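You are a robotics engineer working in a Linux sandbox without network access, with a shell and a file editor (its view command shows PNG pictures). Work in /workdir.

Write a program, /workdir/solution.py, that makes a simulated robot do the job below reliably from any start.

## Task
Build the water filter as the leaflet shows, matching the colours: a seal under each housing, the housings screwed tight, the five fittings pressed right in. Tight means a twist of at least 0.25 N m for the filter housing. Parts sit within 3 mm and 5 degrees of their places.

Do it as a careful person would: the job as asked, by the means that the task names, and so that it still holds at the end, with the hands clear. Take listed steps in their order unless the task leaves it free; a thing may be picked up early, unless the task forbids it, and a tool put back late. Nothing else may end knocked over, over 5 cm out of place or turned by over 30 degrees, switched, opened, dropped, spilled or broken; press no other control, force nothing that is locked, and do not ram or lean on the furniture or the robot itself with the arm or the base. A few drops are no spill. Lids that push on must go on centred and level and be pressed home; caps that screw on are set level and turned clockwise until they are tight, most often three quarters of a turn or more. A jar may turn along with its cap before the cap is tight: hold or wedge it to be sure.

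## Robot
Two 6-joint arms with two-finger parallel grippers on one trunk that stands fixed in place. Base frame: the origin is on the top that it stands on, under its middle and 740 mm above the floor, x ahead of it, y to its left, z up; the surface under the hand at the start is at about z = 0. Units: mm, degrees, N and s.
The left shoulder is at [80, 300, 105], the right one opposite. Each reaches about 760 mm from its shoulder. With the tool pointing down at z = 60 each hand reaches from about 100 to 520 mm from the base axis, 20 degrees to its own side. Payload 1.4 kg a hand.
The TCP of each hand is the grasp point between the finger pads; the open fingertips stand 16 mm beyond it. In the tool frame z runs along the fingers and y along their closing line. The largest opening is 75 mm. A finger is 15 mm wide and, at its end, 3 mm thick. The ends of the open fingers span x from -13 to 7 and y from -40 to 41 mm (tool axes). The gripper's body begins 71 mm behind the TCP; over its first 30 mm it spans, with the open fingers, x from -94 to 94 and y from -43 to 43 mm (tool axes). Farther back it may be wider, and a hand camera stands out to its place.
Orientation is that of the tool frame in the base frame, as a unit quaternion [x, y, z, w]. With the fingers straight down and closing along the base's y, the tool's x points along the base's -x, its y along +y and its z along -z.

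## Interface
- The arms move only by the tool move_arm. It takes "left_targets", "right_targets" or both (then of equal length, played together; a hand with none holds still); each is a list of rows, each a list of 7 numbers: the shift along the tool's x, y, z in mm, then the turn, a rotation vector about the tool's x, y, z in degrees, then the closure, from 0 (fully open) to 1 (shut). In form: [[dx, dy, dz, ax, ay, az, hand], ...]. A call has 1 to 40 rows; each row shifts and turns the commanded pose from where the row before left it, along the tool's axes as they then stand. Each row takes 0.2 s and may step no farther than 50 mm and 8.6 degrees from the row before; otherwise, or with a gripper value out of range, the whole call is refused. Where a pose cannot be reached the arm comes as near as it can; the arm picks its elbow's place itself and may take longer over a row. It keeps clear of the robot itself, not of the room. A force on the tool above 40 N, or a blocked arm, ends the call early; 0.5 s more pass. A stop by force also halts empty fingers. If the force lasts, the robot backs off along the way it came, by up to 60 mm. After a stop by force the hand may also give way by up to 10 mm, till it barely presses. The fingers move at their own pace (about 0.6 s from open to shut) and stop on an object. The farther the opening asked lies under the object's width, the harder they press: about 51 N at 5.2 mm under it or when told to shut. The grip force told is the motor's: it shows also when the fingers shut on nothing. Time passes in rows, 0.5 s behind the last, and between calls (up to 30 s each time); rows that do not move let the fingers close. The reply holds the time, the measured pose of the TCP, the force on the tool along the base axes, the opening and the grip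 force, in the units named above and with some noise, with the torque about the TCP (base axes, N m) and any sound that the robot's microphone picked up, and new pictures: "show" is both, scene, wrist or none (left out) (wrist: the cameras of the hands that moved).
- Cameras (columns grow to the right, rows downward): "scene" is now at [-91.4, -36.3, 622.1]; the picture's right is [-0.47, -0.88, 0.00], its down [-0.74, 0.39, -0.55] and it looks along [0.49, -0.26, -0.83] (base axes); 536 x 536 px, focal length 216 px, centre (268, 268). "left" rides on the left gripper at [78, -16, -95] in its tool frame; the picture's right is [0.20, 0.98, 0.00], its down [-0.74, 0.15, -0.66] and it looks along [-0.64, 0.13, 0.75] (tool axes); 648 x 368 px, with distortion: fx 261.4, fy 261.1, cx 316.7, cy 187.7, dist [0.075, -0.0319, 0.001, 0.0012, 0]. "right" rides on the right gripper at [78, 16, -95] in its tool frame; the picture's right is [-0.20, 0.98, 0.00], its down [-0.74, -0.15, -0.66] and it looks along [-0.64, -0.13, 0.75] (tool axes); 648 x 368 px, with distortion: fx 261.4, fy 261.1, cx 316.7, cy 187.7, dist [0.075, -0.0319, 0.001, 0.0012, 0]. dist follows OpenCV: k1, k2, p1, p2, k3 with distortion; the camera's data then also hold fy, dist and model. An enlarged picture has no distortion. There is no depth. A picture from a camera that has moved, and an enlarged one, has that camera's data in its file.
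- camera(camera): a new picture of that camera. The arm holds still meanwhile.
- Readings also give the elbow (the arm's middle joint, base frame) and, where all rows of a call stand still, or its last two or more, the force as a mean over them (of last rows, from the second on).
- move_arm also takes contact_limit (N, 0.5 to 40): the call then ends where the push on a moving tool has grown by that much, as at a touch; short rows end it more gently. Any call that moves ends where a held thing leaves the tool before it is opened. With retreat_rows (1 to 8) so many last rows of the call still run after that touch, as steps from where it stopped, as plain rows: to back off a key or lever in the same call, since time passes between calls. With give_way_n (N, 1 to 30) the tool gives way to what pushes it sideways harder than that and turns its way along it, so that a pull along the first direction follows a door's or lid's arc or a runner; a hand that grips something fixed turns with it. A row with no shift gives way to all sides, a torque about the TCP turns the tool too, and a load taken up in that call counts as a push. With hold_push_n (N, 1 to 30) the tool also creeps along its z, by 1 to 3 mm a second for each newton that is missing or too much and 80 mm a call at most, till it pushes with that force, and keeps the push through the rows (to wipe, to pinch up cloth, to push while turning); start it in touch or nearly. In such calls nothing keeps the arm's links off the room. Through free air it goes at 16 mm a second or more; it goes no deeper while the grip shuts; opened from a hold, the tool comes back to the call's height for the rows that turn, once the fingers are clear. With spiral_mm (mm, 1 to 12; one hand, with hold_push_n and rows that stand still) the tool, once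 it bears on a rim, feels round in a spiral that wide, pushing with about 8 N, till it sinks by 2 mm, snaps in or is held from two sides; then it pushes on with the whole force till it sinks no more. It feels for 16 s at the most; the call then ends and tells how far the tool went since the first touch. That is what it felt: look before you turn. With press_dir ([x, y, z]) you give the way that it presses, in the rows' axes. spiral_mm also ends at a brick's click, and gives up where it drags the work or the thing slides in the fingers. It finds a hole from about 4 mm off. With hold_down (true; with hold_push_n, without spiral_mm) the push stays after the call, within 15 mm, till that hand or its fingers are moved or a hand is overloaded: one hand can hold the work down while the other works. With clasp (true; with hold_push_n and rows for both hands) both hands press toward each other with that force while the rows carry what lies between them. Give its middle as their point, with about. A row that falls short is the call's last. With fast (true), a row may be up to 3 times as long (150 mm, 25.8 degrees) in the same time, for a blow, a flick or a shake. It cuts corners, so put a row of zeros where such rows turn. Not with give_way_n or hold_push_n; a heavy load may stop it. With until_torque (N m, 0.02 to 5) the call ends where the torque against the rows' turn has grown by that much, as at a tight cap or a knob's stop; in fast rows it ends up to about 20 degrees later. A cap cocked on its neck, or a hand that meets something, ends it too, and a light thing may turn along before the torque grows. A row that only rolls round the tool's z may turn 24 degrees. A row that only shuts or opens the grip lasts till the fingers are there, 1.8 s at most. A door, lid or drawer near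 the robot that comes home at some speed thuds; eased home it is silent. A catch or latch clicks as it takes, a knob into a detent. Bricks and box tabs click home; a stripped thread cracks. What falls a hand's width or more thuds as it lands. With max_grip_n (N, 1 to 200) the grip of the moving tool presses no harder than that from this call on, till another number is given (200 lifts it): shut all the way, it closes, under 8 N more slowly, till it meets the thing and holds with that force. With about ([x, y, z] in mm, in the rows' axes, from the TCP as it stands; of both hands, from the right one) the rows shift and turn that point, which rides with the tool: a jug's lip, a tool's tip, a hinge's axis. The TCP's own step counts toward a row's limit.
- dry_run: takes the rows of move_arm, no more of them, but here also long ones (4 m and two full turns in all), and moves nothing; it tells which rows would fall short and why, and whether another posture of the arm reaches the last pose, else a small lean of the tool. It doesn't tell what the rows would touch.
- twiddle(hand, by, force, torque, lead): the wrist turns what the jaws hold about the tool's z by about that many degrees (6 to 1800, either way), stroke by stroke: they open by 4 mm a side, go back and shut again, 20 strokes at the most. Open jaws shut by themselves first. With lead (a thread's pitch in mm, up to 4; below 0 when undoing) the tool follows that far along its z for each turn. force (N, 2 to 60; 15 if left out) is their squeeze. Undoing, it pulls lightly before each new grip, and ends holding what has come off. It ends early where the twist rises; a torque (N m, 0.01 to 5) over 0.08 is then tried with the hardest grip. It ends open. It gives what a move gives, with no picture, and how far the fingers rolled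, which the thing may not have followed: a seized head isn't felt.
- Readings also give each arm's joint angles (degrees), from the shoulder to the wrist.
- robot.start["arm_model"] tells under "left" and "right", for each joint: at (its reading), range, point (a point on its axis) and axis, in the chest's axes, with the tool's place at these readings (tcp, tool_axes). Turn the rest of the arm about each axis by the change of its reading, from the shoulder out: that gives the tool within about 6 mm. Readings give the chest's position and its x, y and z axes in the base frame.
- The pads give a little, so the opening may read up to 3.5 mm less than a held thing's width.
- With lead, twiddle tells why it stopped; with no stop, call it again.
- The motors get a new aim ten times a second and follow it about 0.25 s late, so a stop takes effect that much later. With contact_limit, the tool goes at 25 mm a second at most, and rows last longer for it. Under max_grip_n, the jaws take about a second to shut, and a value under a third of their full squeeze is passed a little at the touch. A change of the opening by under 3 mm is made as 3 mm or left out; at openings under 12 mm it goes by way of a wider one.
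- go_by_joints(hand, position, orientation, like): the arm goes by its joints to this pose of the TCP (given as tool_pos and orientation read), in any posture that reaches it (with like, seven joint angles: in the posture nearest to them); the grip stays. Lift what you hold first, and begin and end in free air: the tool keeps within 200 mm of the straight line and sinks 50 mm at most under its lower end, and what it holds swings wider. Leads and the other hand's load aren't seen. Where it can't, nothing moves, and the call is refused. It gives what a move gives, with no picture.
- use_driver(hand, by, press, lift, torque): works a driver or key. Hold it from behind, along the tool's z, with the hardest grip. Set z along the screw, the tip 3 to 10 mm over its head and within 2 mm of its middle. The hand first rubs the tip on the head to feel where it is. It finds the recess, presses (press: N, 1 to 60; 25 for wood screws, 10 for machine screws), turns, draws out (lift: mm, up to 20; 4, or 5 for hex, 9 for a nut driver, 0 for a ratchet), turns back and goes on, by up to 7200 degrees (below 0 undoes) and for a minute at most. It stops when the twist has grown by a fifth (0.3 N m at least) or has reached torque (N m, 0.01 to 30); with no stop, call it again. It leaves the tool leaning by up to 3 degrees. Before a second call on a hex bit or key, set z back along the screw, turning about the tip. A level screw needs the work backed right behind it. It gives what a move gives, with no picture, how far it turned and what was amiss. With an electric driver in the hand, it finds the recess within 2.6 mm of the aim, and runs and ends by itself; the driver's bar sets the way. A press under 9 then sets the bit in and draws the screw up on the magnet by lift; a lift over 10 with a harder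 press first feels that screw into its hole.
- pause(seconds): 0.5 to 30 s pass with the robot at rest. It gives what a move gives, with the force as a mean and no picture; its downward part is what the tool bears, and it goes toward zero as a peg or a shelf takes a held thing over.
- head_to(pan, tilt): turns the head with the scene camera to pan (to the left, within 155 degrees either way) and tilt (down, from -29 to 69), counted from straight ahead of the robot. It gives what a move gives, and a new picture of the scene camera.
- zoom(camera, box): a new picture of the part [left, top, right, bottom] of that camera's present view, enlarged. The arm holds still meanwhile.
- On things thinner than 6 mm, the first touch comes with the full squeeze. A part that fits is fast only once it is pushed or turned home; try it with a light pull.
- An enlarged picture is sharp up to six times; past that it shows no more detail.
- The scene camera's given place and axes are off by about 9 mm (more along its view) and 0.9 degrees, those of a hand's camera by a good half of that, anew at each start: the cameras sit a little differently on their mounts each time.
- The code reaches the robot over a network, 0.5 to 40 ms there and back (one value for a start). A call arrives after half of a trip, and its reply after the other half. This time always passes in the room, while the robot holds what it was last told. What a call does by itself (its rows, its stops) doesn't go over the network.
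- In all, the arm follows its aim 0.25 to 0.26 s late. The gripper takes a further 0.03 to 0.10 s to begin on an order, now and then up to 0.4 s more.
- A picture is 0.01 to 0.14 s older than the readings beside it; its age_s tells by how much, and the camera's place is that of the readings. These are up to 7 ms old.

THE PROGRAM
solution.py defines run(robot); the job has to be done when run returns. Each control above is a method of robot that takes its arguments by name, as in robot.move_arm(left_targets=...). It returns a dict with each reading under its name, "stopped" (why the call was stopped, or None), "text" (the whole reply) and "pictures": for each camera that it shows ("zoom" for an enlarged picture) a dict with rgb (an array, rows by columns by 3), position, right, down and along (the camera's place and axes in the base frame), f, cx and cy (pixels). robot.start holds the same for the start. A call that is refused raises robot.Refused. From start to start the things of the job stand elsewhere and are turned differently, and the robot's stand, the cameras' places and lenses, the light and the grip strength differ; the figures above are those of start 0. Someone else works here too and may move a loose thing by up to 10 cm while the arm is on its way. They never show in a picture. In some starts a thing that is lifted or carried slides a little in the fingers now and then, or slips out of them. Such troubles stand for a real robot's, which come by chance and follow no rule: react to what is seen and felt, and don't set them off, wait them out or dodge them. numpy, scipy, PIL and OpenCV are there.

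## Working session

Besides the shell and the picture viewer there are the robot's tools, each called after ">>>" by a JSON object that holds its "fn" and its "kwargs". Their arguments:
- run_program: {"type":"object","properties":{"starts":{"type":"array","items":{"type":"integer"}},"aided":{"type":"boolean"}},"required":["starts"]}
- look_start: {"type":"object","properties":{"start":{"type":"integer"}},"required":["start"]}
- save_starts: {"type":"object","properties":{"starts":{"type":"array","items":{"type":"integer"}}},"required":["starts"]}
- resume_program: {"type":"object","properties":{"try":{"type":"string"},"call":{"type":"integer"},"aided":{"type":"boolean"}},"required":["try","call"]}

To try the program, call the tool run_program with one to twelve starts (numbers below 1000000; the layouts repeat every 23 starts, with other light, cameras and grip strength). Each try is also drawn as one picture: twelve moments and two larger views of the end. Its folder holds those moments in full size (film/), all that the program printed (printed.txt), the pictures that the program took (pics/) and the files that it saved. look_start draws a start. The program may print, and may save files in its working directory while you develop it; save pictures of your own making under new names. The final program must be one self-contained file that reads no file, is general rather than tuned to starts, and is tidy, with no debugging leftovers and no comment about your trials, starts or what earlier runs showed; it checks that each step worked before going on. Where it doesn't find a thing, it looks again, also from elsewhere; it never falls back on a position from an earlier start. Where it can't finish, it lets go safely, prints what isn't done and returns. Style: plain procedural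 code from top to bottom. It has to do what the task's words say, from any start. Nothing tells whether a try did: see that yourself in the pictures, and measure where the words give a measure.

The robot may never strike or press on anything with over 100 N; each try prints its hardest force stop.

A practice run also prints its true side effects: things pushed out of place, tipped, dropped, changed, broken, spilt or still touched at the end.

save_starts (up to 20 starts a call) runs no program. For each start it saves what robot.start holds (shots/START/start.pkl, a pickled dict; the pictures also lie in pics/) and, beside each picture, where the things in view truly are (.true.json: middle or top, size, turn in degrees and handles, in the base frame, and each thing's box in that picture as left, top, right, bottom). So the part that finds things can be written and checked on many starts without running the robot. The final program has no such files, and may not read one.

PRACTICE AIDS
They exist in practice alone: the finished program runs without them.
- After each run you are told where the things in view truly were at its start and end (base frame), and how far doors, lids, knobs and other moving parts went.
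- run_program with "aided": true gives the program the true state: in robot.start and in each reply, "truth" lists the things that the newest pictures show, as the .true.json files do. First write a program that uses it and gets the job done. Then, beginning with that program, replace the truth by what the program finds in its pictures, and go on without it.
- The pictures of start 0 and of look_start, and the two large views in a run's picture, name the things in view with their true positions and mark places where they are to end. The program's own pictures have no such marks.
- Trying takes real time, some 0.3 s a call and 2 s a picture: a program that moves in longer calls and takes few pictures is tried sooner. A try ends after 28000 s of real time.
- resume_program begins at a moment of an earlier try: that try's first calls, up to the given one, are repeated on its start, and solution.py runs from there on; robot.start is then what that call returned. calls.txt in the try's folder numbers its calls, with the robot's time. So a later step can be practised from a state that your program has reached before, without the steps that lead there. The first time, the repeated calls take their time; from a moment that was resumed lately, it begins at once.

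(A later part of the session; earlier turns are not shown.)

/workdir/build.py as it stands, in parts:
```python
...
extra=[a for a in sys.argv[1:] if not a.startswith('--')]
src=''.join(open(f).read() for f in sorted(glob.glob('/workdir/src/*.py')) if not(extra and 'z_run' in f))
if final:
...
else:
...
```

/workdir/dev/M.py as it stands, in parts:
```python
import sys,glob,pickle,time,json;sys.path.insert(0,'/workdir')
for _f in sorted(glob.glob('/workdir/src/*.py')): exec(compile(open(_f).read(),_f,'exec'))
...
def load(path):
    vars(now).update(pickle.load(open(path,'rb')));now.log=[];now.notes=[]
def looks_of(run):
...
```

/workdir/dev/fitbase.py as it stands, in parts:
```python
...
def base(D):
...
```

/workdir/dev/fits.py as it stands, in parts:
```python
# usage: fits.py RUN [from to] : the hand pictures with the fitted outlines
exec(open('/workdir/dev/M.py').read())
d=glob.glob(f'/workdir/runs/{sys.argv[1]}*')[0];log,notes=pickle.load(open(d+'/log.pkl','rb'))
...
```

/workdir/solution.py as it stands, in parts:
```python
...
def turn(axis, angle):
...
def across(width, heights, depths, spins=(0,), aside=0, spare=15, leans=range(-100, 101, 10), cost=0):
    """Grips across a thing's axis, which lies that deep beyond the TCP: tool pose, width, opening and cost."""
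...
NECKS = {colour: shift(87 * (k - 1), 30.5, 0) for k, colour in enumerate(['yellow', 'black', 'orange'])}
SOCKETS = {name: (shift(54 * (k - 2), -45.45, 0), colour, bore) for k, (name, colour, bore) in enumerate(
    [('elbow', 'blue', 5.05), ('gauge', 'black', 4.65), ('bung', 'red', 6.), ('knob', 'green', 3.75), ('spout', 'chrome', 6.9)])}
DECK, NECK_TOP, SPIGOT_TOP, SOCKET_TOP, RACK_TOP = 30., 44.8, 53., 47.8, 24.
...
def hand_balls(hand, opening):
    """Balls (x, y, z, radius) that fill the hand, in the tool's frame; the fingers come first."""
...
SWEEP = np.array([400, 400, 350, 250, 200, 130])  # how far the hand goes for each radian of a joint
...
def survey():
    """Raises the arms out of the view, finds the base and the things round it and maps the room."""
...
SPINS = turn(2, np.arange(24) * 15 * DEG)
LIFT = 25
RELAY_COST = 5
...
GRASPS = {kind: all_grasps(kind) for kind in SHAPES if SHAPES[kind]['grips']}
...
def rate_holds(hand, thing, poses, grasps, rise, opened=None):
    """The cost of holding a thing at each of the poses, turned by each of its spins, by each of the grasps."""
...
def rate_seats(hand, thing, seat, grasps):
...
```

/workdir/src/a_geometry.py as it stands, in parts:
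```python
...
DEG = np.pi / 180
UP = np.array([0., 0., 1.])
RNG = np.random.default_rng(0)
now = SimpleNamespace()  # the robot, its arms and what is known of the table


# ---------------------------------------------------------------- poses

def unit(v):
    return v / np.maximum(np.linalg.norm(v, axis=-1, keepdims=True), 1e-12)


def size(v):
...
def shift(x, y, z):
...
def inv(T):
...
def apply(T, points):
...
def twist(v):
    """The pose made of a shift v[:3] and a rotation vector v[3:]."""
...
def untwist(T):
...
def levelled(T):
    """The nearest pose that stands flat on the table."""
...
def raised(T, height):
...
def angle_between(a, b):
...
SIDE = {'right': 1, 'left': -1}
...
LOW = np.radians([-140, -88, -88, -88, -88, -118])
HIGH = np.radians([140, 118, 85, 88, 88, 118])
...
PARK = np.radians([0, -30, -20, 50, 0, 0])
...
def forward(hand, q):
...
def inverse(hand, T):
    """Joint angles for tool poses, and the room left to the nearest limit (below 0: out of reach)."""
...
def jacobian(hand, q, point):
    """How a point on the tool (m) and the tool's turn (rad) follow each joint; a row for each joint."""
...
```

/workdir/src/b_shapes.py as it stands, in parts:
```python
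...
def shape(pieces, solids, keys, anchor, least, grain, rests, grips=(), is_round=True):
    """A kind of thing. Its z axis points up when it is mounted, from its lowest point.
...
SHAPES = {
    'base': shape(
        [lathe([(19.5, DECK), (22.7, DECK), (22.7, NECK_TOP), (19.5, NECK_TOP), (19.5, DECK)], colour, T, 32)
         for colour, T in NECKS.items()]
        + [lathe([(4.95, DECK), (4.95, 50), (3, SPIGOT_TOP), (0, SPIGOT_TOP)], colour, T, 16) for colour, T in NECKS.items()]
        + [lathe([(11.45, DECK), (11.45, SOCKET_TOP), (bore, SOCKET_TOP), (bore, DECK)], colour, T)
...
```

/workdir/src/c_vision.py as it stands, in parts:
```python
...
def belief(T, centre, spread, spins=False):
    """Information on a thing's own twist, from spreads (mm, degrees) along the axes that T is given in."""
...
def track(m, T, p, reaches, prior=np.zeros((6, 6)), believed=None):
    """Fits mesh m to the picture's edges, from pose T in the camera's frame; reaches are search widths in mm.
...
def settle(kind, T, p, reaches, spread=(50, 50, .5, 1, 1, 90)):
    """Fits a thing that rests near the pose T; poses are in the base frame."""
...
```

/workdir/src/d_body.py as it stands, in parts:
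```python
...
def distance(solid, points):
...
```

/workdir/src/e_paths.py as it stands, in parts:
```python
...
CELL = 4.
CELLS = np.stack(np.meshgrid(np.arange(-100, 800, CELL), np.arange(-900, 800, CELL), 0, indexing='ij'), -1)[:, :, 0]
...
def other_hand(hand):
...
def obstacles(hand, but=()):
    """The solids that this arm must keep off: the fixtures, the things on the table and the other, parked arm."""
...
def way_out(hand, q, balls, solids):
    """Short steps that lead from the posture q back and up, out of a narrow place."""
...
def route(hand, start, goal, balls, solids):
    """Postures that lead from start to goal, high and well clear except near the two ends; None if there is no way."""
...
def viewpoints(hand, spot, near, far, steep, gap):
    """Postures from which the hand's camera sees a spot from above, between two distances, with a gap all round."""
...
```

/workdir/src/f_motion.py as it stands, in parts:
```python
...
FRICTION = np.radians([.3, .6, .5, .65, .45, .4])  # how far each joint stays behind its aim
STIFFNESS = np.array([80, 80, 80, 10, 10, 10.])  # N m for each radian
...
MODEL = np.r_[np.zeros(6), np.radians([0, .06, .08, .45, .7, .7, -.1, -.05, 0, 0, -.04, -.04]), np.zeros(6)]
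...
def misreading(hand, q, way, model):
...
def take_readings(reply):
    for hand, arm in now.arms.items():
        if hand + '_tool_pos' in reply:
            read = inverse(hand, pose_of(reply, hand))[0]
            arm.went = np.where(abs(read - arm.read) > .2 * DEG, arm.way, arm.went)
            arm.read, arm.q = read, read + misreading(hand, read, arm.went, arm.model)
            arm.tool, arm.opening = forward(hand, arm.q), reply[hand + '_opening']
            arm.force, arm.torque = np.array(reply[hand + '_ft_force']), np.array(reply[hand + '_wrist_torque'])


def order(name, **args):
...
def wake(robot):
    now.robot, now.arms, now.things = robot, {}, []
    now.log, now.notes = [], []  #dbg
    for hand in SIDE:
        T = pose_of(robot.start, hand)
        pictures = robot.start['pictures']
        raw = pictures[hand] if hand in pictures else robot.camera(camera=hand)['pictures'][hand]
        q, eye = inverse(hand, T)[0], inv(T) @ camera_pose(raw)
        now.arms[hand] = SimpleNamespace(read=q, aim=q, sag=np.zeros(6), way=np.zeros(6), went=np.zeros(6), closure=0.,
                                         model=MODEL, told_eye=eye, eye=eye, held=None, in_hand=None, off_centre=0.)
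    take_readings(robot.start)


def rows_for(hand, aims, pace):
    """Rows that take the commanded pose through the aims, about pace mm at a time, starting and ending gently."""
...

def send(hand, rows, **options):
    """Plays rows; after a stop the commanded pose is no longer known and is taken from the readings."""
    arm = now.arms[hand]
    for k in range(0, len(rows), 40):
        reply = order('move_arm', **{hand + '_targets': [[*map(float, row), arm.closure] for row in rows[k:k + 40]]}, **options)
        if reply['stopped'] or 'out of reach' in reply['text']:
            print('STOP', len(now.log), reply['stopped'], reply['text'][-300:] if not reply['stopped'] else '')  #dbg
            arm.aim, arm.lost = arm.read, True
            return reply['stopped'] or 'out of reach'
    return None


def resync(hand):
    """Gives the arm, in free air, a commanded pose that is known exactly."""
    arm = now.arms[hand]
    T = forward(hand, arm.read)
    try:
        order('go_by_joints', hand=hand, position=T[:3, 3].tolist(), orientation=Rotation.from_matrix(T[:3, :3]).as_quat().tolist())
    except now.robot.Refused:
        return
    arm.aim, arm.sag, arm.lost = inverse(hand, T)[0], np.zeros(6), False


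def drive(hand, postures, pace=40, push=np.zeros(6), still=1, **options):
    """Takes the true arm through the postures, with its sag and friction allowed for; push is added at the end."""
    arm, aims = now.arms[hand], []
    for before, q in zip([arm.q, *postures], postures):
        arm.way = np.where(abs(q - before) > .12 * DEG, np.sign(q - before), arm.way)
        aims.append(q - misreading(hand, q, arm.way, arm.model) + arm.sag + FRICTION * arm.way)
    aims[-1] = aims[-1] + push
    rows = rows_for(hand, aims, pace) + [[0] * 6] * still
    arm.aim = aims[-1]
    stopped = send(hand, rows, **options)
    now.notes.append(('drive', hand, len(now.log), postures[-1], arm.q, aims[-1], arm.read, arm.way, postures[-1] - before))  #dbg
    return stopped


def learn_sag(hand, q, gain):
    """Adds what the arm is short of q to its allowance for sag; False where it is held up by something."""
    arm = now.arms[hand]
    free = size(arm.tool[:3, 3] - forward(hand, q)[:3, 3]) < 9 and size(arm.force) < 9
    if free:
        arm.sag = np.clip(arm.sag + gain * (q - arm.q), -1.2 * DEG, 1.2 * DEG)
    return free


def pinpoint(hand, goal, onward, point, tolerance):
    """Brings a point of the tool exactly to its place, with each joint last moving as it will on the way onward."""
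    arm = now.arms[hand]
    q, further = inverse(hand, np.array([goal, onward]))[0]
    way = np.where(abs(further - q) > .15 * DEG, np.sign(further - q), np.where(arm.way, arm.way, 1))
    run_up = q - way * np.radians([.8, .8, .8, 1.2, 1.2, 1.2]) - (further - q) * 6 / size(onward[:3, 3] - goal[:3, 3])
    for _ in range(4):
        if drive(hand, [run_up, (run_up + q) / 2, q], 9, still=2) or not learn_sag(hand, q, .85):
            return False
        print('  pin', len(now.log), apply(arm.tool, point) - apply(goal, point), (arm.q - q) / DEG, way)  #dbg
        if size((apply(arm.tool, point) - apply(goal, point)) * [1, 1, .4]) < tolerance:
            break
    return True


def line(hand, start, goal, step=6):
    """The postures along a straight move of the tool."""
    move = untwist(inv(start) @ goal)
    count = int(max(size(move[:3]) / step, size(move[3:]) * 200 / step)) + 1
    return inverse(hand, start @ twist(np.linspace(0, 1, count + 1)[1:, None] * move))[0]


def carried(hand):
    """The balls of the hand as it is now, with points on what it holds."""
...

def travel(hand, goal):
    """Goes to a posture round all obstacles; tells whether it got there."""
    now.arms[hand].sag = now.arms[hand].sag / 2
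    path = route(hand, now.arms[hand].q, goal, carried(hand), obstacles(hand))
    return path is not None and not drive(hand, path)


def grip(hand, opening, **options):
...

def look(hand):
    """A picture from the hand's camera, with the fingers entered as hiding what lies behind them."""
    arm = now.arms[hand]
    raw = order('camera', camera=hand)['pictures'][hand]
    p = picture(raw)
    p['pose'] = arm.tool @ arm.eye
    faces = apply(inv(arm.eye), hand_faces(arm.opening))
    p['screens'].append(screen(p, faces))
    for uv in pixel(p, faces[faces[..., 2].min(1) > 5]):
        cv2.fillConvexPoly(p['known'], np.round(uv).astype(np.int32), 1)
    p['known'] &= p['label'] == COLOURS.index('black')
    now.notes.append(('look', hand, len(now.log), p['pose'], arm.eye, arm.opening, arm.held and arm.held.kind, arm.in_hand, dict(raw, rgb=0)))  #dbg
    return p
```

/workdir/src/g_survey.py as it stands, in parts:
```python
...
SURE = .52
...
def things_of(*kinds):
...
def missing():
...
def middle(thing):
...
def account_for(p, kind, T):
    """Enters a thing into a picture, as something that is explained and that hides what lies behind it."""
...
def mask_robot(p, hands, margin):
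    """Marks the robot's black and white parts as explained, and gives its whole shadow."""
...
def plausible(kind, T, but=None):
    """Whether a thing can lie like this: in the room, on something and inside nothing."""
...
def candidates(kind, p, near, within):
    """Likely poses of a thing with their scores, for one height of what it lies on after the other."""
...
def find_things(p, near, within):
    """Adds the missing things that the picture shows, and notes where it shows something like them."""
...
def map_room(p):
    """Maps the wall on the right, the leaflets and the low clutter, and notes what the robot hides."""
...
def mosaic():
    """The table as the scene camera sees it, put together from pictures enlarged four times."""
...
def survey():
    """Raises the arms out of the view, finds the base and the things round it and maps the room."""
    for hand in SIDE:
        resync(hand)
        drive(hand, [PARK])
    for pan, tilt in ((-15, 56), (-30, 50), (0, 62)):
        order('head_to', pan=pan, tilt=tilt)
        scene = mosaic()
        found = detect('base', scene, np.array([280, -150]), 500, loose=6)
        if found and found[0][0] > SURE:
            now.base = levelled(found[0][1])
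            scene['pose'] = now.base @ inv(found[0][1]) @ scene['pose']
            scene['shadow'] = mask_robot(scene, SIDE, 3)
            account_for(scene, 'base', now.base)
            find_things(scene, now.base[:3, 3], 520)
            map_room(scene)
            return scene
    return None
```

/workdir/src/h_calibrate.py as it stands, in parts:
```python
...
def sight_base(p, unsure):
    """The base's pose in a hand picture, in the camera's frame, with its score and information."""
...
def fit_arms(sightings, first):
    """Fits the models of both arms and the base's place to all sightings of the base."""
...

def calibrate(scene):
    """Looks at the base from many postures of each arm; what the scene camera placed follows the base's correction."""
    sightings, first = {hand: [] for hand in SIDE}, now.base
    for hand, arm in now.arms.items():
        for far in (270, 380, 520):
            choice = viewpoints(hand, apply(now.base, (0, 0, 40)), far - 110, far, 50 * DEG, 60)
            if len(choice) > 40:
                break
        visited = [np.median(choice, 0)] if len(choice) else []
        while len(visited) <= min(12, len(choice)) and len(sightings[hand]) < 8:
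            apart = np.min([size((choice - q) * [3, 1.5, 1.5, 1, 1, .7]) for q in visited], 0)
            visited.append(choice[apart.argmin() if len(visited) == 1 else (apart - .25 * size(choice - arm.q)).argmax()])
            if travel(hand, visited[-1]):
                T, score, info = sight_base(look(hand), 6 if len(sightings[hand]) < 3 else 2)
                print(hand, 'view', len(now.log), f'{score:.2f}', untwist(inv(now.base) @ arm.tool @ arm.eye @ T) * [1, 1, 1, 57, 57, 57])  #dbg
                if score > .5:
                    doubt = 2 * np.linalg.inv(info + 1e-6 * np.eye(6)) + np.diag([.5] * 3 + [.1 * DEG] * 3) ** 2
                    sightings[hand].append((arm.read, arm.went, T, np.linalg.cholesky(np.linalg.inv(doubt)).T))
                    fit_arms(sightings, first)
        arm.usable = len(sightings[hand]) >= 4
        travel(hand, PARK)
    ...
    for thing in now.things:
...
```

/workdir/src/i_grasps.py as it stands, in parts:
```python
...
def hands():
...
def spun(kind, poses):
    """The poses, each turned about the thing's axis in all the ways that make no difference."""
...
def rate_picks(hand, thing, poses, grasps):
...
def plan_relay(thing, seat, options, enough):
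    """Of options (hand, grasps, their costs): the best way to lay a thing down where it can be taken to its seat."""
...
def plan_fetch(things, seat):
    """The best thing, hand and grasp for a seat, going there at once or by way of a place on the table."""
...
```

View /tmp/a.png

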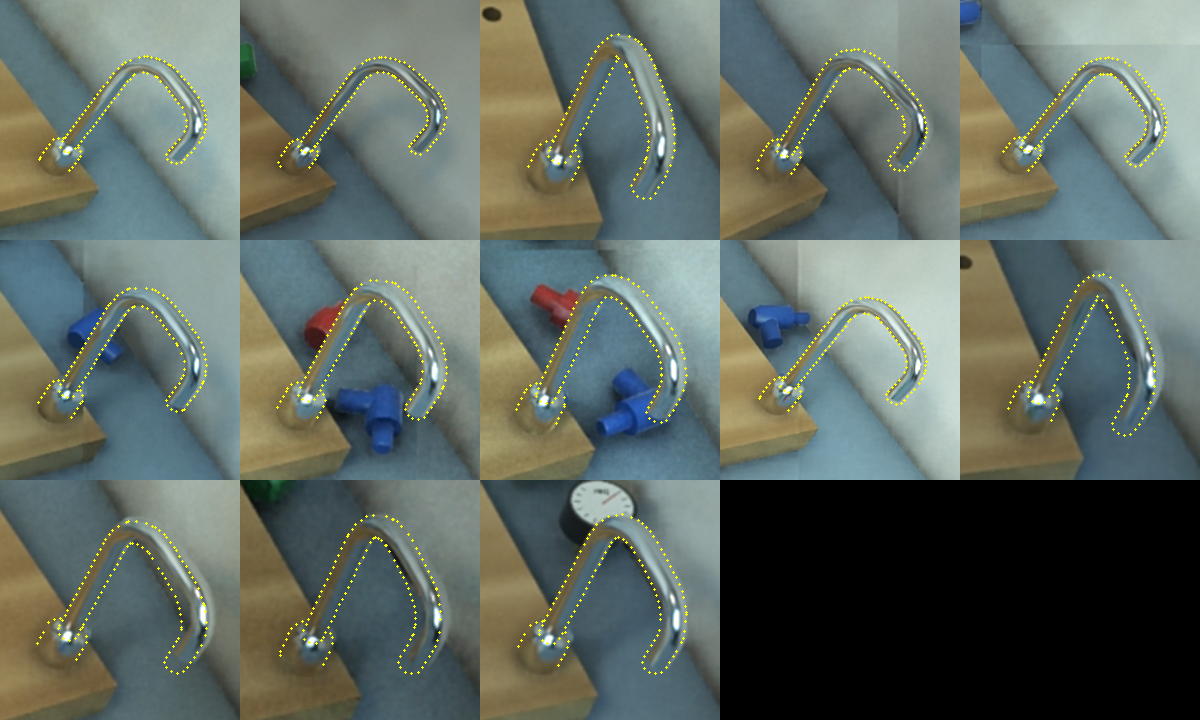

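```bash
cd /workdir && python - <<'E'
s=open('src/a_geometry.py').read()
s=s.replace('''now = SimpleNamespace()  # the robot, its arms and what is known of the table
''','''now = SimpleNamespace()  # the robot, its arms and what is known of the table


def require(condition, complaint):
    """Breaks off the present attempt unless the condition holds."""
    if not condition:
        raise RuntimeError(complaint)
''')
open('src/a_geometry.py','w').write(s)

s=open('src/f_motion.py').read()
s=s.replace('''    now.robot, now.arms, now.things = robot, {}, []
''','''    now.robot, now.arms, now.things, now.hints, now.fields, now.wall = robot, {}, [], [], [], -900
''')
s=s.replace('''closure=0.,
                                         model=MODEL, told_eye=eye, eye=eye, held=None, in_hand=None, off_centre=0.)''','''closure=0.,
                                         model=MODEL, told_eye=eye, eye=eye, held=None, in_hand=None, lost=False)''')
a=s.index("def send(");b=s.index("def resync(")
s=s[:a]+'''def send(hand, rows, **options):
    """Plays rows and gives the reply. After a stop the commanded pose is no longer known and is taken from the readings."""
    arm = now.arms[hand]
    for k in range(0, len(rows), 40):
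        reply = order('move_arm', **{hand + '_targets': [[*map(float, row), arm.closure] for row in rows[k:k + 40]]}, **options)
        if reply['stopped'] or 'out of reach' in reply['text']:
            print('STOP', len(now.log), reply['stopped'], reply['text'][-400:-150] if not reply['stopped'] else '', arm.force, (arm.aim - arm.read) / DEG)  #dbg
            arm.aim, arm.lost = arm.read, True
            require('until_torque' in options, f"the {hand} arm was stopped: {reply['stopped'] or 'out of reach'}")
            break
    return reply


'''+s[b:]
a=s.index("def drive(");b=s.index("def learn_sag(")
s=s[:a]+'''def drive(hand, postures, pace=40, press=0, still=1, **options):
    """Takes the true arm through the postures, with its sag and friction allowed for, pushing down with press newtons."""
    arm, aims = now.arms[hand], []
    point = (0, 0, 16) if arm.held is None else arm.in_hand[:3, 3]
    for before, q, force in zip([arm.q, *postures], postures, np.broadcast_to(press, len(postures))):
        arm.way = np.where(abs(q - before) > .12 * DEG, np.sign(q - before), arm.way)
        push = -force * jacobian(hand, q, apply(forward(hand, q), point))[:, 2] / STIFFNESS
        aim = q - misreading(hand, q, arm.way, arm.model) + arm.sag + FRICTION * arm.way + push
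        aims.append(np.clip(aim, LOW - DEG, HIGH + DEG))
    rows = rows_for(hand, aims, pace) + [[0] * 6] * still
    arm.aim = aims[-1]
    return send(hand, rows, **options)


'''+s[b:]
a=s.index("def pinpoint(");b=s.index("def line(")
s=s[:a]+'''def pinpoint(hand, goal, onward, point, tolerance):
    """Brings a point of the tool closely to its place, with each joint last moving as it will on the way onward."""
    arm = now.arms[hand]
    q, further = inverse(hand, np.array([goal, onward]))[0]
    way = np.where(abs(further - q) > .15 * DEG, np.sign(further - q), np.where(arm.way, arm.way, 1))
    run_up = q - way * np.radians([.8, .8, .8, 1.2, 1.2, 1.2]) - (further - q) * 6 / size(onward[:3, 3] - goal[:3, 3])
    for _ in range(4):
        drive(hand, [run_up, (run_up + q) / 2, q], 9, still=2)
        miss = size((apply(arm.tool, point) - apply(goal, point)) * [1, 1, .4])
        if not learn_sag(hand, q, .7) or miss < tolerance:
            break


'''+s[b:]
s=s.replace('''def line(hand, start, goal, step=6):
    """The postures along a straight move of the tool."""
    move = untwist(inv(start) @ goal)
    count = int(max(size(move[:3]) / step, size(move[3:]) * 200 / step)) + 1
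    return inverse(hand, start @ twist(np.linspace(0, 1, count + 1)[1:, None] * move))[0]
''','''def line(hand, goal):
    """The postures along a straight move of the tool."""
    start = now.arms[hand].tool
    move = untwist(inv(start) @ goal)
    count = int(max(size(move[:3]), size(move[3:]) * 200) / 6) + 1
    q, room = inverse(hand, start @ twist(np.linspace(0, 1, count + 1)[1:, None] * move))
    require(room.min() > -4 * DEG, 'a place is out of reach')
    return q
''')
a=s.index("def travel(");b=s.index("def look(")
s=s[:a]+'''def grip(hand, opening, force=200):
    now.arms[hand].closure = float(np.clip(1 - opening / 75, 0, 1))
    send(hand, [[0] * 6], max_grip_n=force)


def travel(hand, goal, opening=None):
    """Goes to a posture round all obstacles, with the other arm parked; the fingers change their opening once they are clear."""
    arm = now.arms[hand]
    if goal is not PARK:
        park(other_hand(hand))
    reopen = opening is not None and abs(opening - 75 * (1 - arm.closure)) > 2
    if arm.lost or reopen:
        drive(hand, way_out(hand, arm.q, carried(hand), obstacles(hand)), 15)
    if arm.lost:
        resync(hand)
    if reopen:
        grip(hand, opening)
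    arm.sag = arm.sag / 2
    path = route(hand, arm.q, goal, carried(hand), obstacles(hand))
    require(path is not None, 'there is no clear way')
    drive(hand, path)


def park(hand):
    if size(now.arms[hand].q - PARK) > .15:
        travel(hand, PARK)


'''+s[b:]
s=s.replace('''    for hand, arm in now.arms.items():
        if hand + '_tool_pos' in reply:''','''    for hand, arm in now.arms.items():
        if hand + '_tool_pos' in reply:''')
open('src/f_motion.py','w').write(s)

s=open('src/h_calibrate.py').read()
a=s.index("def calibrate(")
s=s[:a]+'''def calibrate():
    """Looks at the base from many postures of each arm; what the scene camera placed follows the base's correction."""
    sightings, first = {hand: [] for hand in SIDE}, now.base
    for hand, arm in now.arms.items():
        for far in (270, 380, 520):
            choice = viewpoints(hand, apply(now.base, (0, 0, 40)), far - 110, far, 50 * DEG, 60)
            if len(choice) > 40:
                break
        visited = [np.median(choice, 0)] if len(choice) else []
        while len(visited) <= min(12, len(choice)) and len(sightings[hand]) < 8:
            apart = np.min([size((choice - q) * [3, 1.5, 1.5, 1, 1, .7]) for q in visited], 0)
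            visited.append(choice[apart.argmin() if len(visited) == 1 else (apart - .25 * size(choice - arm.q)).argmax()])
            if attempt(travel, hand, visited[-1]):
                T, score, info = sight_base(look(hand), 6 if len(sightings[hand]) < 3 else 2)
                if score > .5:
                    doubt = 2 * np.linalg.inv(info + 1e-6 * np.eye(6)) + np.diag([.5] * 3 + [.1 * DEG] * 3) ** 2
                    sightings[hand].append((arm.read, arm.went, T, np.linalg.cholesky(np.linalg.inv(doubt)).T))
                    fit_arms(sightings, first)
        arm.usable = len(sightings[hand]) >= 4
        print('calibrated', hand, len(now.log), len(sightings[hand]), len(visited) - 1, [n[1] for n in now.notes if n[0] == 'arms'][-1:])  #dbg
    correction = now.base @ inv(first)
    now.scene['pose'] = correction @ now.scene['pose']
    for thing in now.things:
        thing.pose = correction @ thing.pose
    map_room(now.scene)
'''
open('src/h_calibrate.py','w').write(s)

s=open('src/a_geometry.py').read()
s=s.replace('''        raise RuntimeError(complaint)
''','''        raise RuntimeError(complaint)


def attempt(step, *args):
    """Carries out a step and tells whether it went through."""
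    try:
        step(*args)
    except RuntimeError as setback:
        print('Setback:', setback)
        print('   at', len(now.log), [f.name for f in traceback.extract_tb(setback.__traceback__)][1:-1])  #dbg
        return False
    return True
''')
open('src/a_geometry.py','w').write(s)

s=open('src/g_survey.py').read()
s=s.replace('''            map_room(scene)
            return scene
    return None
''','''            map_room(scene)
            now.scene = scene
            return
    require(False, 'the filter base is not to be seen')
''')
open('src/g_survey.py','w').write(s)
E
cat > src/j_search.py <<'E'


# ---------------------------------------------------------------- finding things again

def sight_held(hand, p):
    """Finds the held thing in its hand's picture, where it may have slid, and gives the score of that."""
    arm = now.arms[hand]
    kind, view = arm.held.kind, inv(arm.eye)
    m = SHAPES[kind]
    prior = belief(arm.in_hand, m['centre'], (3, 3, 2, 8, 8, 8) if kind == 'seal' else (3, 1, 3, 2, 6, 2), m['round'])
    fits = [track(m, view @ arm.in_hand, p, [6, 4, 2.5, 1.5, 1], prior)]
    if fits[0][1] < .55:
        for slide in RNG.normal(0, [5, 0, 5, 0, 12 * DEG, 0], (12, 6)):
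            T, score, _ = track(m, view @ twist(slide) @ arm.in_hand, p, [5, 3, 2, 1], prior)
            fits.append((T, score - .08))
    T, score = max(fits, key=lambda fit: fit[1])[:2]
    print('  held', len(now.log), f'{score:.2f}', untwist(arm.eye @ T @ inv(arm.in_hand))[:3], f'{angle_between((arm.eye @ T)[:3, 2], arm.in_hand[:3, 2]) / DEG:.1f}')  #dbg
    now.notes.append(('fit', len(now.log), kind, T, score))  #dbg
    if score > .28:
        arm.in_hand = arm.eye @ T
    return score


def move_base(T):
    for thing in now.things:
        if thing.seat:
            thing.pose = T @ inv(now.base) @ thing.pose
    now.base = T


def observe(hand, but=None):
    """A hand picture with all that is known entered in it, but for one thing; 'base' is the base's pose as it shows it."""
    arm, p = now.arms[hand], look(hand)
    if arm.held:
        p['held'] = sight_held(hand, p)
        account_for(p, arm.held.kind, arm.tool @ arm.in_hand)
    for thing in now.things:
        if thing is not but and thing.pose is not None and size(middle(thing) - p['pose'][:3, 3]) < 450:
            account_for(p, thing.kind, thing.pose)
    T, score, info = sight_base(p, 1)
    p['base'] = p['pose'] @ T if score > .35 else now.base
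    moved = untwist(inv(now.base) @ p['base'])
    if score > .5 and (size(moved[:2]) > 4 or abs(moved[5]) > 1.5 * DEG) and size(p['base'][:3, 3] - p['pose'][:3, 3]) < 330:
        print('  BASE MOVED', len(now.log), f'{score:.2f}', moved * [1, 1, 1, 57, 57, 57])  #dbg
        move_base(levelled(p['base']))
    account_for(p, 'base', p['base'])
    p['base score'] = score  #dbg
    return p


def resight(p, thing):
    """Finds a loose thing again in a picture, where it was or near there; tells whether it did."""
    kind = thing.kind
    score, T = settle(kind, thing.pose, p, [10, 6, 4, 2.5, 1.5, 1], (20, 20, 1.5, 2, 2, 90))
    for fits in candidates(kind, p, middle(thing), 130):
        if score > SURE + .08:
            break
        score, T = max([(score, T)] + [(s - .05, S) for s, S in fits if plausible(kind, S, thing)], key=lambda fit: fit[0])
    print('  seen', len(now.log), kind, f'{score:.2f}', apply(T, SHAPES[kind]['centre']), apply(T, SHAPES[kind]['centre']) - middle(thing), T[:3, 2])  #dbg
    now.notes.append(('fit', len(now.log), kind, inv(p['pose']) @ T, score))  #dbg
    if score > .36:
        thing.pose = T
    return score > .36


def forget(thing, spot):
    now.things = [it for it in now.things if it is not thing]
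    now.hints.append((thing.kind, spot, 110))


def rescan():
    """Parks the arms and goes over the table again with the scene camera."""
    for hand in SIDE:
        park(hand)
    p = mosaic()
    p['pose'] = now.scene['pose']
    mask_robot(p, SIDE, 3)
    account_for(p, 'base', now.base)
    for thing in now.things:
        account_for(p, thing.kind, thing.pose)
    find_things(p, now.base[:3, 3], 520)


def in_sight(camera, spots, tops):
    """How well a hand's camera at this pose shows each of the spots, given the heights of what stands on the table."""
    x, y, z = apply(inv(camera), spots).T
    shown = (abs(x) < z) & (y > -.6 * z) & (y < .25 * z)
    for height in (20, 28, 45, 70, 100, 135):
        point = spots + (camera[:3, 3] - spots) * (height - spots[:, 2:]) / (camera[2, 3] - spots[:, 2:])
        i, j = np.clip((point - CELLS[0, 0])[:, :2] / CELL + .5, 0, np.array(tops.shape) - 1).astype(int).T
        shown &= tops[i, j] < height
    return shown * np.clip((480 - size(spots - camera[:3, 3])) / 240, 0, 1)


def search(views):
    """Looks for the missing things with the hands' cameras, where they are likeliest to be."""
    tops, solids = np.zeros(CELLS.shape[:2]), obstacles('right')
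    for height in (4, 20, 28, 45, 70, 100, 135):
        tops[np.min([distance(solid, CELLS + [0, 0, height]) for solid in solids], 0) < 0] = height
    x, y = CELLS[..., 0], CELLS[..., 1]
    spaced = (x % 20 == 0) & (y % 20 == 0) & (x > 20) & (y > now.wall) & (y < 300) & (now.fields[0][2] > 0) & (tops < 40)
    spots = CELLS[spaced] + (tops[spaced, None] + 8) * UP
    usual, left = (.06 + now.unseen[spaced] + (now.fields[1][2][spaced] < 9)) * (tops[spaced] == 0) + .02, np.ones(len(spots))
    for _ in range(views):
        if not missing():
            break
        hope = left * (usual + sum(np.exp(-(size(spots - spot) / radius) ** 2) * 3000 / radius ** 1.7
                                   for kind, spot, radius in now.hints if kind in missing()))
        options = [(hand, q, in_sight(forward(hand, q) @ now.arms[hand].eye, spots, tops))
                   for spot in RNG.choice(spots, 5, p=hope / hope.sum()) for hand in hands()
                   for q in viewpoints(hand, spot, 170, 340, 55 * DEG, 45)[:25]]
        if options:
            hand, q, shown = max(options, key=lambda option: option[2] @ hope)
            left *= 1 - .85 * shown
            print('  search', len(now.log), hand, missing(), (shown * hope) @ spots / (shown @ hope), f'{shown @ hope:.0f} of {hope.sum():.0f}')  #dbg
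            if attempt(travel, hand, q):
                find_things(observe(hand), forward(hand, q)[:3, 3], 420)
    now.hints = [hint for hint in now.hints if hint[0] in missing()]
    map_room(now.scene)
E
cat > src/k_handling.py <<'E'


# ---------------------------------------------------------------- picking things up and laying them down

GRIP_FORCE = {'yellow': 30, 'black': 30, 'orange': 30, 'housing': 40}


def reach(plan):
    """Brings the open hand in front of the thing and looks at it from there; gives the tool's pose for the grip."""
    hand, thing, grasp = plan.hand, plan.thing, plan.grasp
    cost = rate_picks(hand, thing, thing.pose, [grasp])[:, 0]
    tool = spun(thing.kind, thing.pose)[cost.argmin()] @ grasp.tool
    travel(hand, inverse(hand, tool @ shift(*grasp.back))[0], grasp.opening)
    was, p = middle(thing), observe(hand, thing)
    if not resight(p, thing):
        forget(thing, was)
        require(False, f'the {thing.kind} is no longer where it was')
    tools = spun(thing.kind, thing.pose) @ grasp.tool
    change = untwist(inv(tool) @ tools)
    again = rate_picks(hand, thing, thing.pose, [grasp])[:, 0]
    again[(size(change[:, :3]) > 12) | (size(change[:, 3:]) > 20 * DEG)] = np.inf
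    return tools[again.argmin()] if again.min() < 1.3 * cost.min() + 4 else None


def pick(plan, tool):
    """Grips the thing, lifts it and checks that it came along."""
    hand, thing, grasp = plan.hand, plan.thing, plan.grasp
    arm = now.arms[hand]
    thing.trouble[hand] += 2
    pinpoint(hand, tool @ shift(*grasp.back * .8), tool, (0, 0, 0), 1.5)
    drive(hand, line(hand, tool), 8, still=2)
    print('  at', len(now.log), (inv(tool) @ arm.tool)[:3, 3], arm.force)  #dbg
    if thing.kind == 'seal':
        drive(hand, line(hand, raised(tool, -2.5)), 5, press=3.5, still=2)
        grip(hand, grasp.width)
    else:
        grip(hand, 0, GRIP_FORCE.get(thing.kind, 55))
    print('  grip', len(now.log), arm.opening, grasp.width, (inv(tool) @ arm.tool)[:3, 3], arm.force)  #dbg
    if abs(arm.opening - grasp.width) > 7:
        grip(hand, grasp.opening)
        drive(hand, line(hand, tool @ shift(*grasp.back)), 12)
        require(False, f'the fingers missed the {thing.kind}')
    in_hand = twist(untwist(inv(arm.tool) @ tool) * [1, 0, 1, 0, 1, 0]) @ inv(grasp.tool)
    arm.held, arm.in_hand, arm.grasp, arm.source, arm.width, thing.pose = thing, in_hand, grasp, thing.pose, arm.opening, None
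    drive(hand, line(hand, raised(tool, LIFT)), 10)
    check_hold(hand, observe(hand))
    thing.trouble[hand] -= 2


def check_hold(hand, p):
    """Notices a thing that has left the fingers."""
    arm = now.arms[hand]
    thing = arm.held
    if p['held'] < .28 if thing.kind == 'seal' else arm.opening < 4:
        forget(thing, arm.tool[:3, 3] * [1, 1, 0])
        arm.held = None
        require(False, f'the {thing.kind} has slipped out')


def present_grasp(hand):
    arm = now.arms[hand]
    return SimpleNamespace(**dict(vars(arm.grasp), tool=inv(arm.in_hand), width=max(arm.opening, 4.7)))


def let_go(hand):
    """Opens the fingers and backs off."""
    arm = now.arms[hand]
    thing = arm.held
    thing.pose, arm.held = arm.tool @ arm.in_hand, None
    grip(hand, min(max(arm.opening + 11, 16), 75))
    drive(hand, line(hand, arm.tool @ shift(*arm.grasp.back)), 10)
    return thing


def lay_down(hand, seat):
    """Lays the held thing where it can be gripped anew for its seat, or else where it came from."""
    arm = now.arms[hand]
    plan = plan_relay(arm.held, seat, [(hand, [present_grasp(hand)], np.zeros(1))], RELAY_COST + 2)
    place = plan.place if plan else arm.source
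    print('  LAY', len(now.log), plan and f'{plan.cost:.1f}', place[:3, 3], place[:3, 2])  #dbg
    travel(hand, inverse(hand, raised(place, LIFT) @ inv(arm.in_hand))[0])
    check_hold(hand, observe(hand))
    drive(hand, line(hand, raised(place, -2) @ inv(arm.in_hand)), 7, still=2)
    thing = let_go(hand)
    thing.pose = place
    if not resight(observe(hand, thing), thing):
        forget(thing, place[:3, 3])


def fetch(kind, seat):
    """Picks up a loose thing of this kind, the one that is easiest to bring to the seat; gives the plan for it."""
    for _ in range(5):
        for views in (0, 12):
            if not [thing for thing in things_of(kind) if not thing.seat]:
                search(views) if views else rescan()
        loose = [thing for thing in things_of(kind) if not thing.seat]
        require(loose, f'no {kind} is to be found')
        plan = plan_fetch(loose, seat)
        require(plan, f'the {kind} cannot be reached')
        print('PLAN', len(now.log), kind, f'{plan.cost:.1f}', plan.hand, middle(plan.thing), 'relay' * (plan.place is not None), 'odd' * plan.grasp.odd, inv(plan.grasp.tool)[:3, 2], inv(plan.grasp.tool)[:3, 3], plan.grasp.back)  #dbg
        tool = reach(plan)
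        if tool is not None:
            pick(plan, tool)
            return plan
    require(False, f'the {kind} does not keep still')
E
git rm -q --cached src/j_handling.py 2>/dev/null; rm src/j_handling.py
```

```text
(no output)
```

```bash
cd /workdir && cat > src/l_mounting.py <<'E'


# ---------------------------------------------------------------- mounting things on the base

MISSES = np.mgrid[-4:4.1:.25, -4:4.1:.25, :1].reshape(3, -1).T  # where an opening may be, from where it appears to be
TURNING = dict(GRASPS, housing=np.array([
    SimpleNamespace(tool=G, width=width, opening=opening, cost=cost, back=np.zeros(3)) for height in (97, 88, 76)
    for G, width, opening, cost in across(56, (height,), (0,), spare=14, leans=range(-60, 61, 15), cost=(97 - height) / 20)]))


def seat_for(kind, colour):
    """A thing's place on the base, with heights counted from there.

    It is brought in at rise, meets the rim unless it is centred to within play, is in once it is below inside,
    and is lowered to short with the given pushes.
    """
    if kind in SOCKETS:
        pose, heights, pushes = SOCKETS[kind][0] @ shift(0, 0, SOCKET_TOP - 15), (24, 15, 12, 1.5, 1.1), (10, 17, 23, 28, 32, 35)
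    else:
        pose = NECKS[colour] @ shift(0, 0, DECK)
        heights, pushes = {'seal': ((28, 15, 12.5, 9, 1.6), (0,)), 'housing': ((104, 15, 13.2, 10, 1.6), (4,))}.get(kind, ((32, 23, 12, 0, 2.4), (2,)))
    return SimpleNamespace(kind=kind, colour=colour, pose=pose, pushes=pushes, thing=None,
                           **dict(zip(('rise', 'rim', 'inside', 'short', 'play'), heights)))


def offset_from(hand, seat):
    """Looks at the held thing over its seat; gives the seat's place and the thing's offset from it."""
    arm, p = now.arms[hand], observe(hand)
    check_hold(hand, p)
    place = (p['base'] @ seat.pose)[:3, 3]
    print('  off', len(now.log), f"base {p['base score']:.2f}", place - (now.base @ seat.pose)[:3, 3], (arm.tool @ arm.in_hand)[:3, 3] - place, (arm.tool @ arm.in_hand)[:2, 2] / DEG, arm.force)  #dbg
    return place, (arm.tool @ arm.in_hand)[:3, 3] - place


def insert(hand, seat, spin):
    """Lowers the held thing into its seat and pushes it home, trying other spots as long as it meets the rim."""
    arm, fitting = now.arms[hand], seat.kind in SOCKETS
    odds, aim = np.exp(-(size(MISSES) / 2.2) ** 2), np.zeros(3)
    catches = np.exp(-(size(MISSES[:, None] - MISSES) / seat.play) ** 4)

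    def tool_at(height):
        facing = arm.tool @ arm.in_hand if SHAPES[seat.kind]['round'] else now.base @ seat.pose @ spin
        return shift(*place + aim + height * UP) @ turn(2, np.arctan2(facing[1, 0], facing[0, 0])) @ inv(arm.in_hand)

    place, off = offset_from(hand, seat)
    if seat.kind == 'housing':
        pinpoint(hand, tool_at(seat.rise), tool_at(seat.rise - 12), arm.in_hand[:3, 3], 2)
    for _ in range(12 if fitting else 4):
        drive(hand, line(hand, tool_at(seat.rim + 8)), 10, still=2)
        place, off = offset_from(hand, seat)
        pinpoint(hand, tool_at(seat.rim + 4), tool_at(seat.rim - 6), arm.in_hand[:3, 3], seat.play * .6)
        path = line(hand, tool_at(seat.short - 1))
        drive(hand, path, 5, press=0 if fitting else np.r_[np.zeros(len(path) - 1), seat.pushes[0]], still=2)
        home = False
        for push in seat.pushes:
            if fitting:
                home = 'snap' in drive(hand, line(hand, tool_at(0))[-1:], 5, press=push, still=2)['text']
                print('  push', len(now.log), push, home, arm.force)  #dbg
            if not home:
                place, off = offset_from(hand, seat)
            if home or off[2] > seat.inside:
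                break
        if home or off[2] < (1.5 if fitting else seat.inside):
            break
        ray = place + off - (arm.tool @ arm.eye)[:3, 3]
        odds *= 1 - .8 * np.exp(-(size(MISSES - off * [1, 1, 0]) / seat.play) ** 4)
        odds *= np.exp(-(size(MISSES + ray * [1, 1, 0] * np.clip(seat.rim - off[2], -2, 2) / ray[2]) / 4) ** 2)
        aim = MISSES[(catches @ odds).argmax()]
        print('  MISS', len(now.log), 'next', aim)  #dbg
    else:
        require(not fitting, f'the {seat.kind} does not go in')
    if seat.pushes[0]:
        drive(hand, line(hand, tool_at(2 if fitting else off[2] + 1))[-1:], 12)
    return home


def measure(hand, thing, seat):
    """A thing's pose from its seat, as the hand's camera shows it from here or else from nearby; None if it is not there."""
    arm, play = now.arms[hand], .3 if seat.kind in SOCKETS else 1
    facing = levelled(inv(now.base) @ thing.pose)[:3, :3]
    for view in range(3):
        if view:
            choice = viewpoints(hand, middle(thing), 130 + SHAPES[thing.kind]['reach'], 260, 55 * DEG, 25)
            if not len(choice) or not attempt(travel, hand, choice[abs(size((choice - arm.q) * SWEEP) - 160).argmin()]):
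                continue
        p = observe(hand, thing)
        T = p['base'] @ seat.pose
        T[:3, :3] = T[:3, :3] @ facing
        score, S = max((settle(thing.kind, raised(T, height), p, [4, 2.5, 1.5, 1], (play, play, 4, 1.5, 1.5, 20))
                        for height in (0, 6, 12)), key=lambda fit: fit[0])
        found = inv(p['base'] @ seat.pose) @ S
        now.notes.append(('fit', len(now.log), thing.kind, inv(p['pose']) @ S, score))  #dbg
        print('  measured', len(now.log), f"{score:.2f} base {p['base score']:.2f}", untwist(found) * [1, 1, 1, 57, 57, 57])  #dbg
        if score > .4:
            thing.pose = now.base @ seat.pose @ shift(0, 0, found[2, 3]) @ turn(2, untwist(levelled(found))[5])
            return found
    return None


def holder():
    return next((hand for hand, arm in now.arms.items() if arm.held), None)


def mount(seat):
    """Brings a thing to its seat, by way of the table where it has to be gripped anew, and checks how it sits."""
    for _ in range(5):
        plan = None if holder() else fetch(seat.kind, seat)
        hand = holder()
        arm = now.arms[hand]
        cost = rate_seats(hand, arm.held, seat, [present_grasp(hand)])[:, 0]
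        if cost.min() < (60 if plan is None or plan.place is None else 2):
            break
        lay_down(hand, seat)
    require(arm.held, f'the {seat.kind} cannot be brought to its place')
    spin = SPINS[cost.argmin()]
    print('SEAT', len(now.log), seat.kind, f'{cost.min():.1f}', cost.argmin() * 15)  #dbg
    checkpoint('held ' + seat.kind)  #dbg
    travel(hand, inverse(hand, raised(now.base @ seat.pose @ spin, seat.rise + 4) @ inv(arm.in_hand))[0])
    snapped = insert(hand, seat, spin)
    thing = let_go(hand)
    found = measure(hand, thing, seat)
    if not snapped and (found is None or found[2, 3] > (13.3 if seat.kind == 'housing' else 3)):
        if not resight(observe(hand, thing), thing):
            forget(thing, middle(thing))
        require(False, f'the {seat.kind} does not sit right')
    thing.seat, seat.thing = seat, thing


def plan_stroke(thing, angles):
    """The hand and grasp that can best turn a seated thing, and through which of the angles."""
    grasps, best = TURNING[thing.kind], (np.inf,)
    for hand in hands():
        cost = rate_holds(hand, thing, thing.pose @ turn(2, angles), grasps, 0)
        for first in range(36 if thing.kind == 'housing' else 1):
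            total = (np.maximum.accumulate(cost[first:])[1:] / 2 + [grasp.cost for grasp in grasps] + thing.trouble[hand]
                     + 2.5 * angles[-1] / (angles[first + 1:, None] - angles[first]))
            last, g = np.unravel_index(total.argmin(), total.shape)
            best = min(best, (total.min(), hand, grasps[g], angles[first:first + last + 2]), key=lambda plan: plan[0])
    require(len(best) > 1, f'the {thing.kind} cannot be turned')
    print('STROKE', len(now.log), f'{best[0]:.1f}', best[1], inv(best[2].tool)[:3, 2], inv(best[2].tool)[:3, 3], best[3][[0, -1]] / DEG)  #dbg
    return best[1:]


def close_in(hand, thing, grasp, angles):
    """Brings the open fingers round a seated thing; gives the postures that turn it through the angles."""
    tools = thing.pose @ turn(2, angles) @ grasp.tool
    path = np.array(way_out(hand, inverse(hand, tools[0])[0], hand_balls(hand, grasp.opening), obstacles(hand)))
    was = now.base @ thing.seat.pose
    travel(hand, path[-1], grasp.opening)
    drive(hand, path[-1:], 8)
    correction = shift(*(observe(hand)['base'] @ thing.seat.pose - was)[:3, 3])
    require(size(correction[:3, 3]) < 9, 'the base has moved')
    drive(hand, inverse(hand, correction @ forward(hand, path[::-1]))[0], 9, still=2)
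    return inverse(hand, correction @ tools)[0]


def tighten(seat):
    """Screws a housing down, stroke by stroke, till the twist rises, and checks that it has come down."""
    thing = seat.thing
    hand, grasp, angles = plan_stroke(thing, -10 * DEG * np.arange(61))
    arm, stroke = now.arms[hand], close_in(hand, thing, grasp, angles)
    turned, twist_felt = 0, 0
    while twist_felt < .36 and turned < 2000 * DEG:
        drive(hand, stroke[:size((stroke - arm.q) * SWEEP).argmin() + 1][::-1], 28, still=2)
        grip(hand, 0, 24)
        require(abs(arm.opening - grasp.width) < 6, 'the fingers missed the housing')
        reply = drive(hand, stroke, 16 if turned < 650 * DEG else 9, press=np.r_[np.full(len(stroke) - 1, 5), 0], until_torque=.3)
        turned += angles[0] - angles[size((stroke - arm.q) * SWEEP).argmin()]
        twist_felt = arm.torque[2]
        print('  stroke', len(now.log), f'{turned / DEG:.0f}', arm.tool[:3, 3], arm.force, arm.torque, reply['stopped'], reply['text'].split('heard')[1:])  #dbg
        grip(hand, grasp.opening)
    withdraw(hand)
    found = measure(hand, thing, seat)
    require(twist_felt >= .36 and (found is None or found[2, 3] < 8), 'the housing is not tight')


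def align(seat):
    """Turns a fitting in its socket till it points as the leaflet shows."""
    thing = seat.thing
    for _ in range(7):
        angle = -untwist(inv(now.base @ seat.pose) @ thing.pose)[5]
        if abs(angle) < 2.2 * DEG:
            return
        hand, grasp, angles = plan_stroke(thing, np.linspace(0, angle, 2 + int(abs(angle) / (10 * DEG))))
        stroke = close_in(hand, thing, grasp, angles)
        grip(hand, 0, 40)
        drive(hand, stroke, 8, press=1, still=2)
        thing.pose = thing.pose @ turn(2, angles[-1])
        grip(hand, grasp.opening)
        withdraw(hand)
        require(measure(hand, thing, seat) is not None, f'the {thing.kind} is not to be seen')
    require(False, f'the {thing.kind} does not point the right way')
E
cat > src/z_run.py <<'E'


# ---------------------------------------------------------------- the job

def recover():
    """Gets both hands clear after a setback and finds out whether they still hold anything."""
    for hand, arm in now.arms.items():
        if size(arm.q - PARK) > .15:
            if arm.held:
                attempt(check_hold, hand, observe(hand))
            elif arm.closure == 1:
                attempt(grip, hand, min(arm.opening + 12, 75))
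            attempt(withdraw, hand)


def persist(step, seat, tries):
    for _ in range(tries):
        if attempt(step, seat):
            return
        recover()
    require(False, f'giving up on the {seat.kind}')


def plan_job():
    """The seats in the leaflet's order; of the necks, the one farthest from the arms comes first."""
    necks = sorted(NECKS, key=lambda colour: -min(size((now.base @ NECKS[colour])[:2, 3] - (60, y)) for y in (-300, 300)))
    now.seats = ([seat_for(kind or colour, colour) for kind in ('seal', None, 'housing') for colour in necks]
                 + [seat_for(kind, SOCKETS[kind][1]) for kind in ('bung', 'gauge', 'elbow', 'spout', 'knob')])


def build():
    while now.seats:
        seat = now.seats[0]
        if not seat.thing:
            persist(mount, seat, 8)
            checkpoint('mounted ' + seat.kind)  #dbg
        if seat.kind == 'housing':
            persist(tighten, seat, 3)
        elif not SHAPES[seat.kind]['round']:
            persist(align, seat, 3)
        now.seats.pop(0)
        checkpoint('done ' + seat.kind)  #dbg


def prepare():
    survey()
    calibrate()
    search(8)
    plan_job()
    checkpoint('prepared')  #dbg


def run(robot):
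    wake(robot)
    if attempt(prepare):
        attempt(build)
        for seat in now.seats:
            print(f'Not done: the {seat.kind} at the {seat.colour} seat')
    else:
        print('Not done: nothing has been built')
    if holder():
        attempt(lay_down, holder(), now.seats[0])
    for hand in SIDE:
        attempt(park, hand)
E
python - <<'E'
s=open('/workdir/src/f_motion.py').read()
s=s.replace('''def travel(hand, goal, opening=None):''','''def withdraw(hand):
    """Goes gently back and up till the hand is in free air."""
    arm = now.arms[hand]
    path = way_out(hand, arm.q, carried(hand), obstacles(hand))
    if len(path) > 1:
        drive(hand, path[1:], 12)
    if arm.lost:
        resync(hand)


def travel(hand, goal, opening=None):''')
s=s.replace('''        drive(hand, way_out(hand, arm.q, carried(hand), obstacles(hand)), 15)
    if arm.lost:
        resync(hand)
    if reopen:''','''        withdraw(hand)
    if reopen:''')
open('/workdir/src/f_motion.py','w').write(s)
E
cat > dev/debug.py <<'E'


import pickle, time, traceback, zlib
cv2.setNumThreads(1)
np.set_printoptions(precision=1, suppress=True, linewidth=200)


def state():
    d = {k: v for k, v in vars(now).items() if k not in ('robot', 'log', 'notes')}
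    if 'scene' in d:
        d['scene'] = {k: v for k, v in d['scene'].items() if k not in ('image', 'screens', 'known')}
    return zlib.compress(pickle.dumps(d), 1)


def checkpoint(name=''):
    n = len(now.log)
    open(f'state_{n}.pkl', 'wb').write(state())
    print('==', n, name, 'cpu %.0f' % time.process_time(), 't %.0f' % (now.log[-1] or (0, 0, {'time_s': 0}))[2]['time_s'], flush=True)


def dump():
    pickle.dump((now.log, now.notes), open('log.pkl', 'wb'))


def restore(robot, path):
    vars(now).update(pickle.loads(zlib.decompress(open(path, 'rb').read())))
    now.robot, now.notes = robot, []
    now.log = [None] * int(path.split('_')[-1][:-4])
    take_readings(robot.start)


def quietly(job):
    """Sends the debug prints to trace.txt and shows only the setbacks."""
    import sys
    out, sys.stdout = sys.stdout, open('trace.txt', 'w', buffering=1)
    try:
        job()
    except BaseException:
        print('CRASH', traceback.format_exc()[-900:].replace('\n', '\nCRASH '))
    finally:
        sys.stdout = out
        dump()
        lines = [l for l in open('trace.txt') if l.startswith(('Setback', 'Not done', 'CRASH'))]
        print(''.join(lines[:6] + [l for l in lines[6:] if not l.startswith('Setback')][:12]), 'calls', len(now.log), 'cpu %.0f' % time.process_time())


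if 'run' in globals():
    real_run = run

    def run(robot):
        quietly(lambda: real_run(robot))
E
python - <<'E'
s=open('/workdir/build.py').read()
s=s.replace(" if not(extra and 'z_run' in f)","")
open('/workdir/build.py','w').write(s)
s=open('/workdir/dev/M.py').read()
s=s.replace("vars(now).update(pickle.load(open(path,'rb')))","vars(now).update(pickle.loads(zlib.decompress(open(path,'rb').read())))").replace("import sys,glob,","import sys,zlib,traceback,glob,")
s+="def checkpoint(name=''): pass\n"
open('/workdir/dev/M.py','w').write(s)
E
python build.py && python -m pyflakes solution.py 2>/dev/null | head; python -c "
import time;t=time.time();import solution;print(time.time()-t,{k:len(v) for k,v in solution.GRASPS.items()})"
```

```text
1894 lines
2.2706375122070312 {'seal': 14, 'yellow': 95, 'black': 95, 'orange': 95, 'housing': 99, 'elbow': 250, 'gauge': 150, 'bung': 150, 'knob': 75, 'spout': 631}
```

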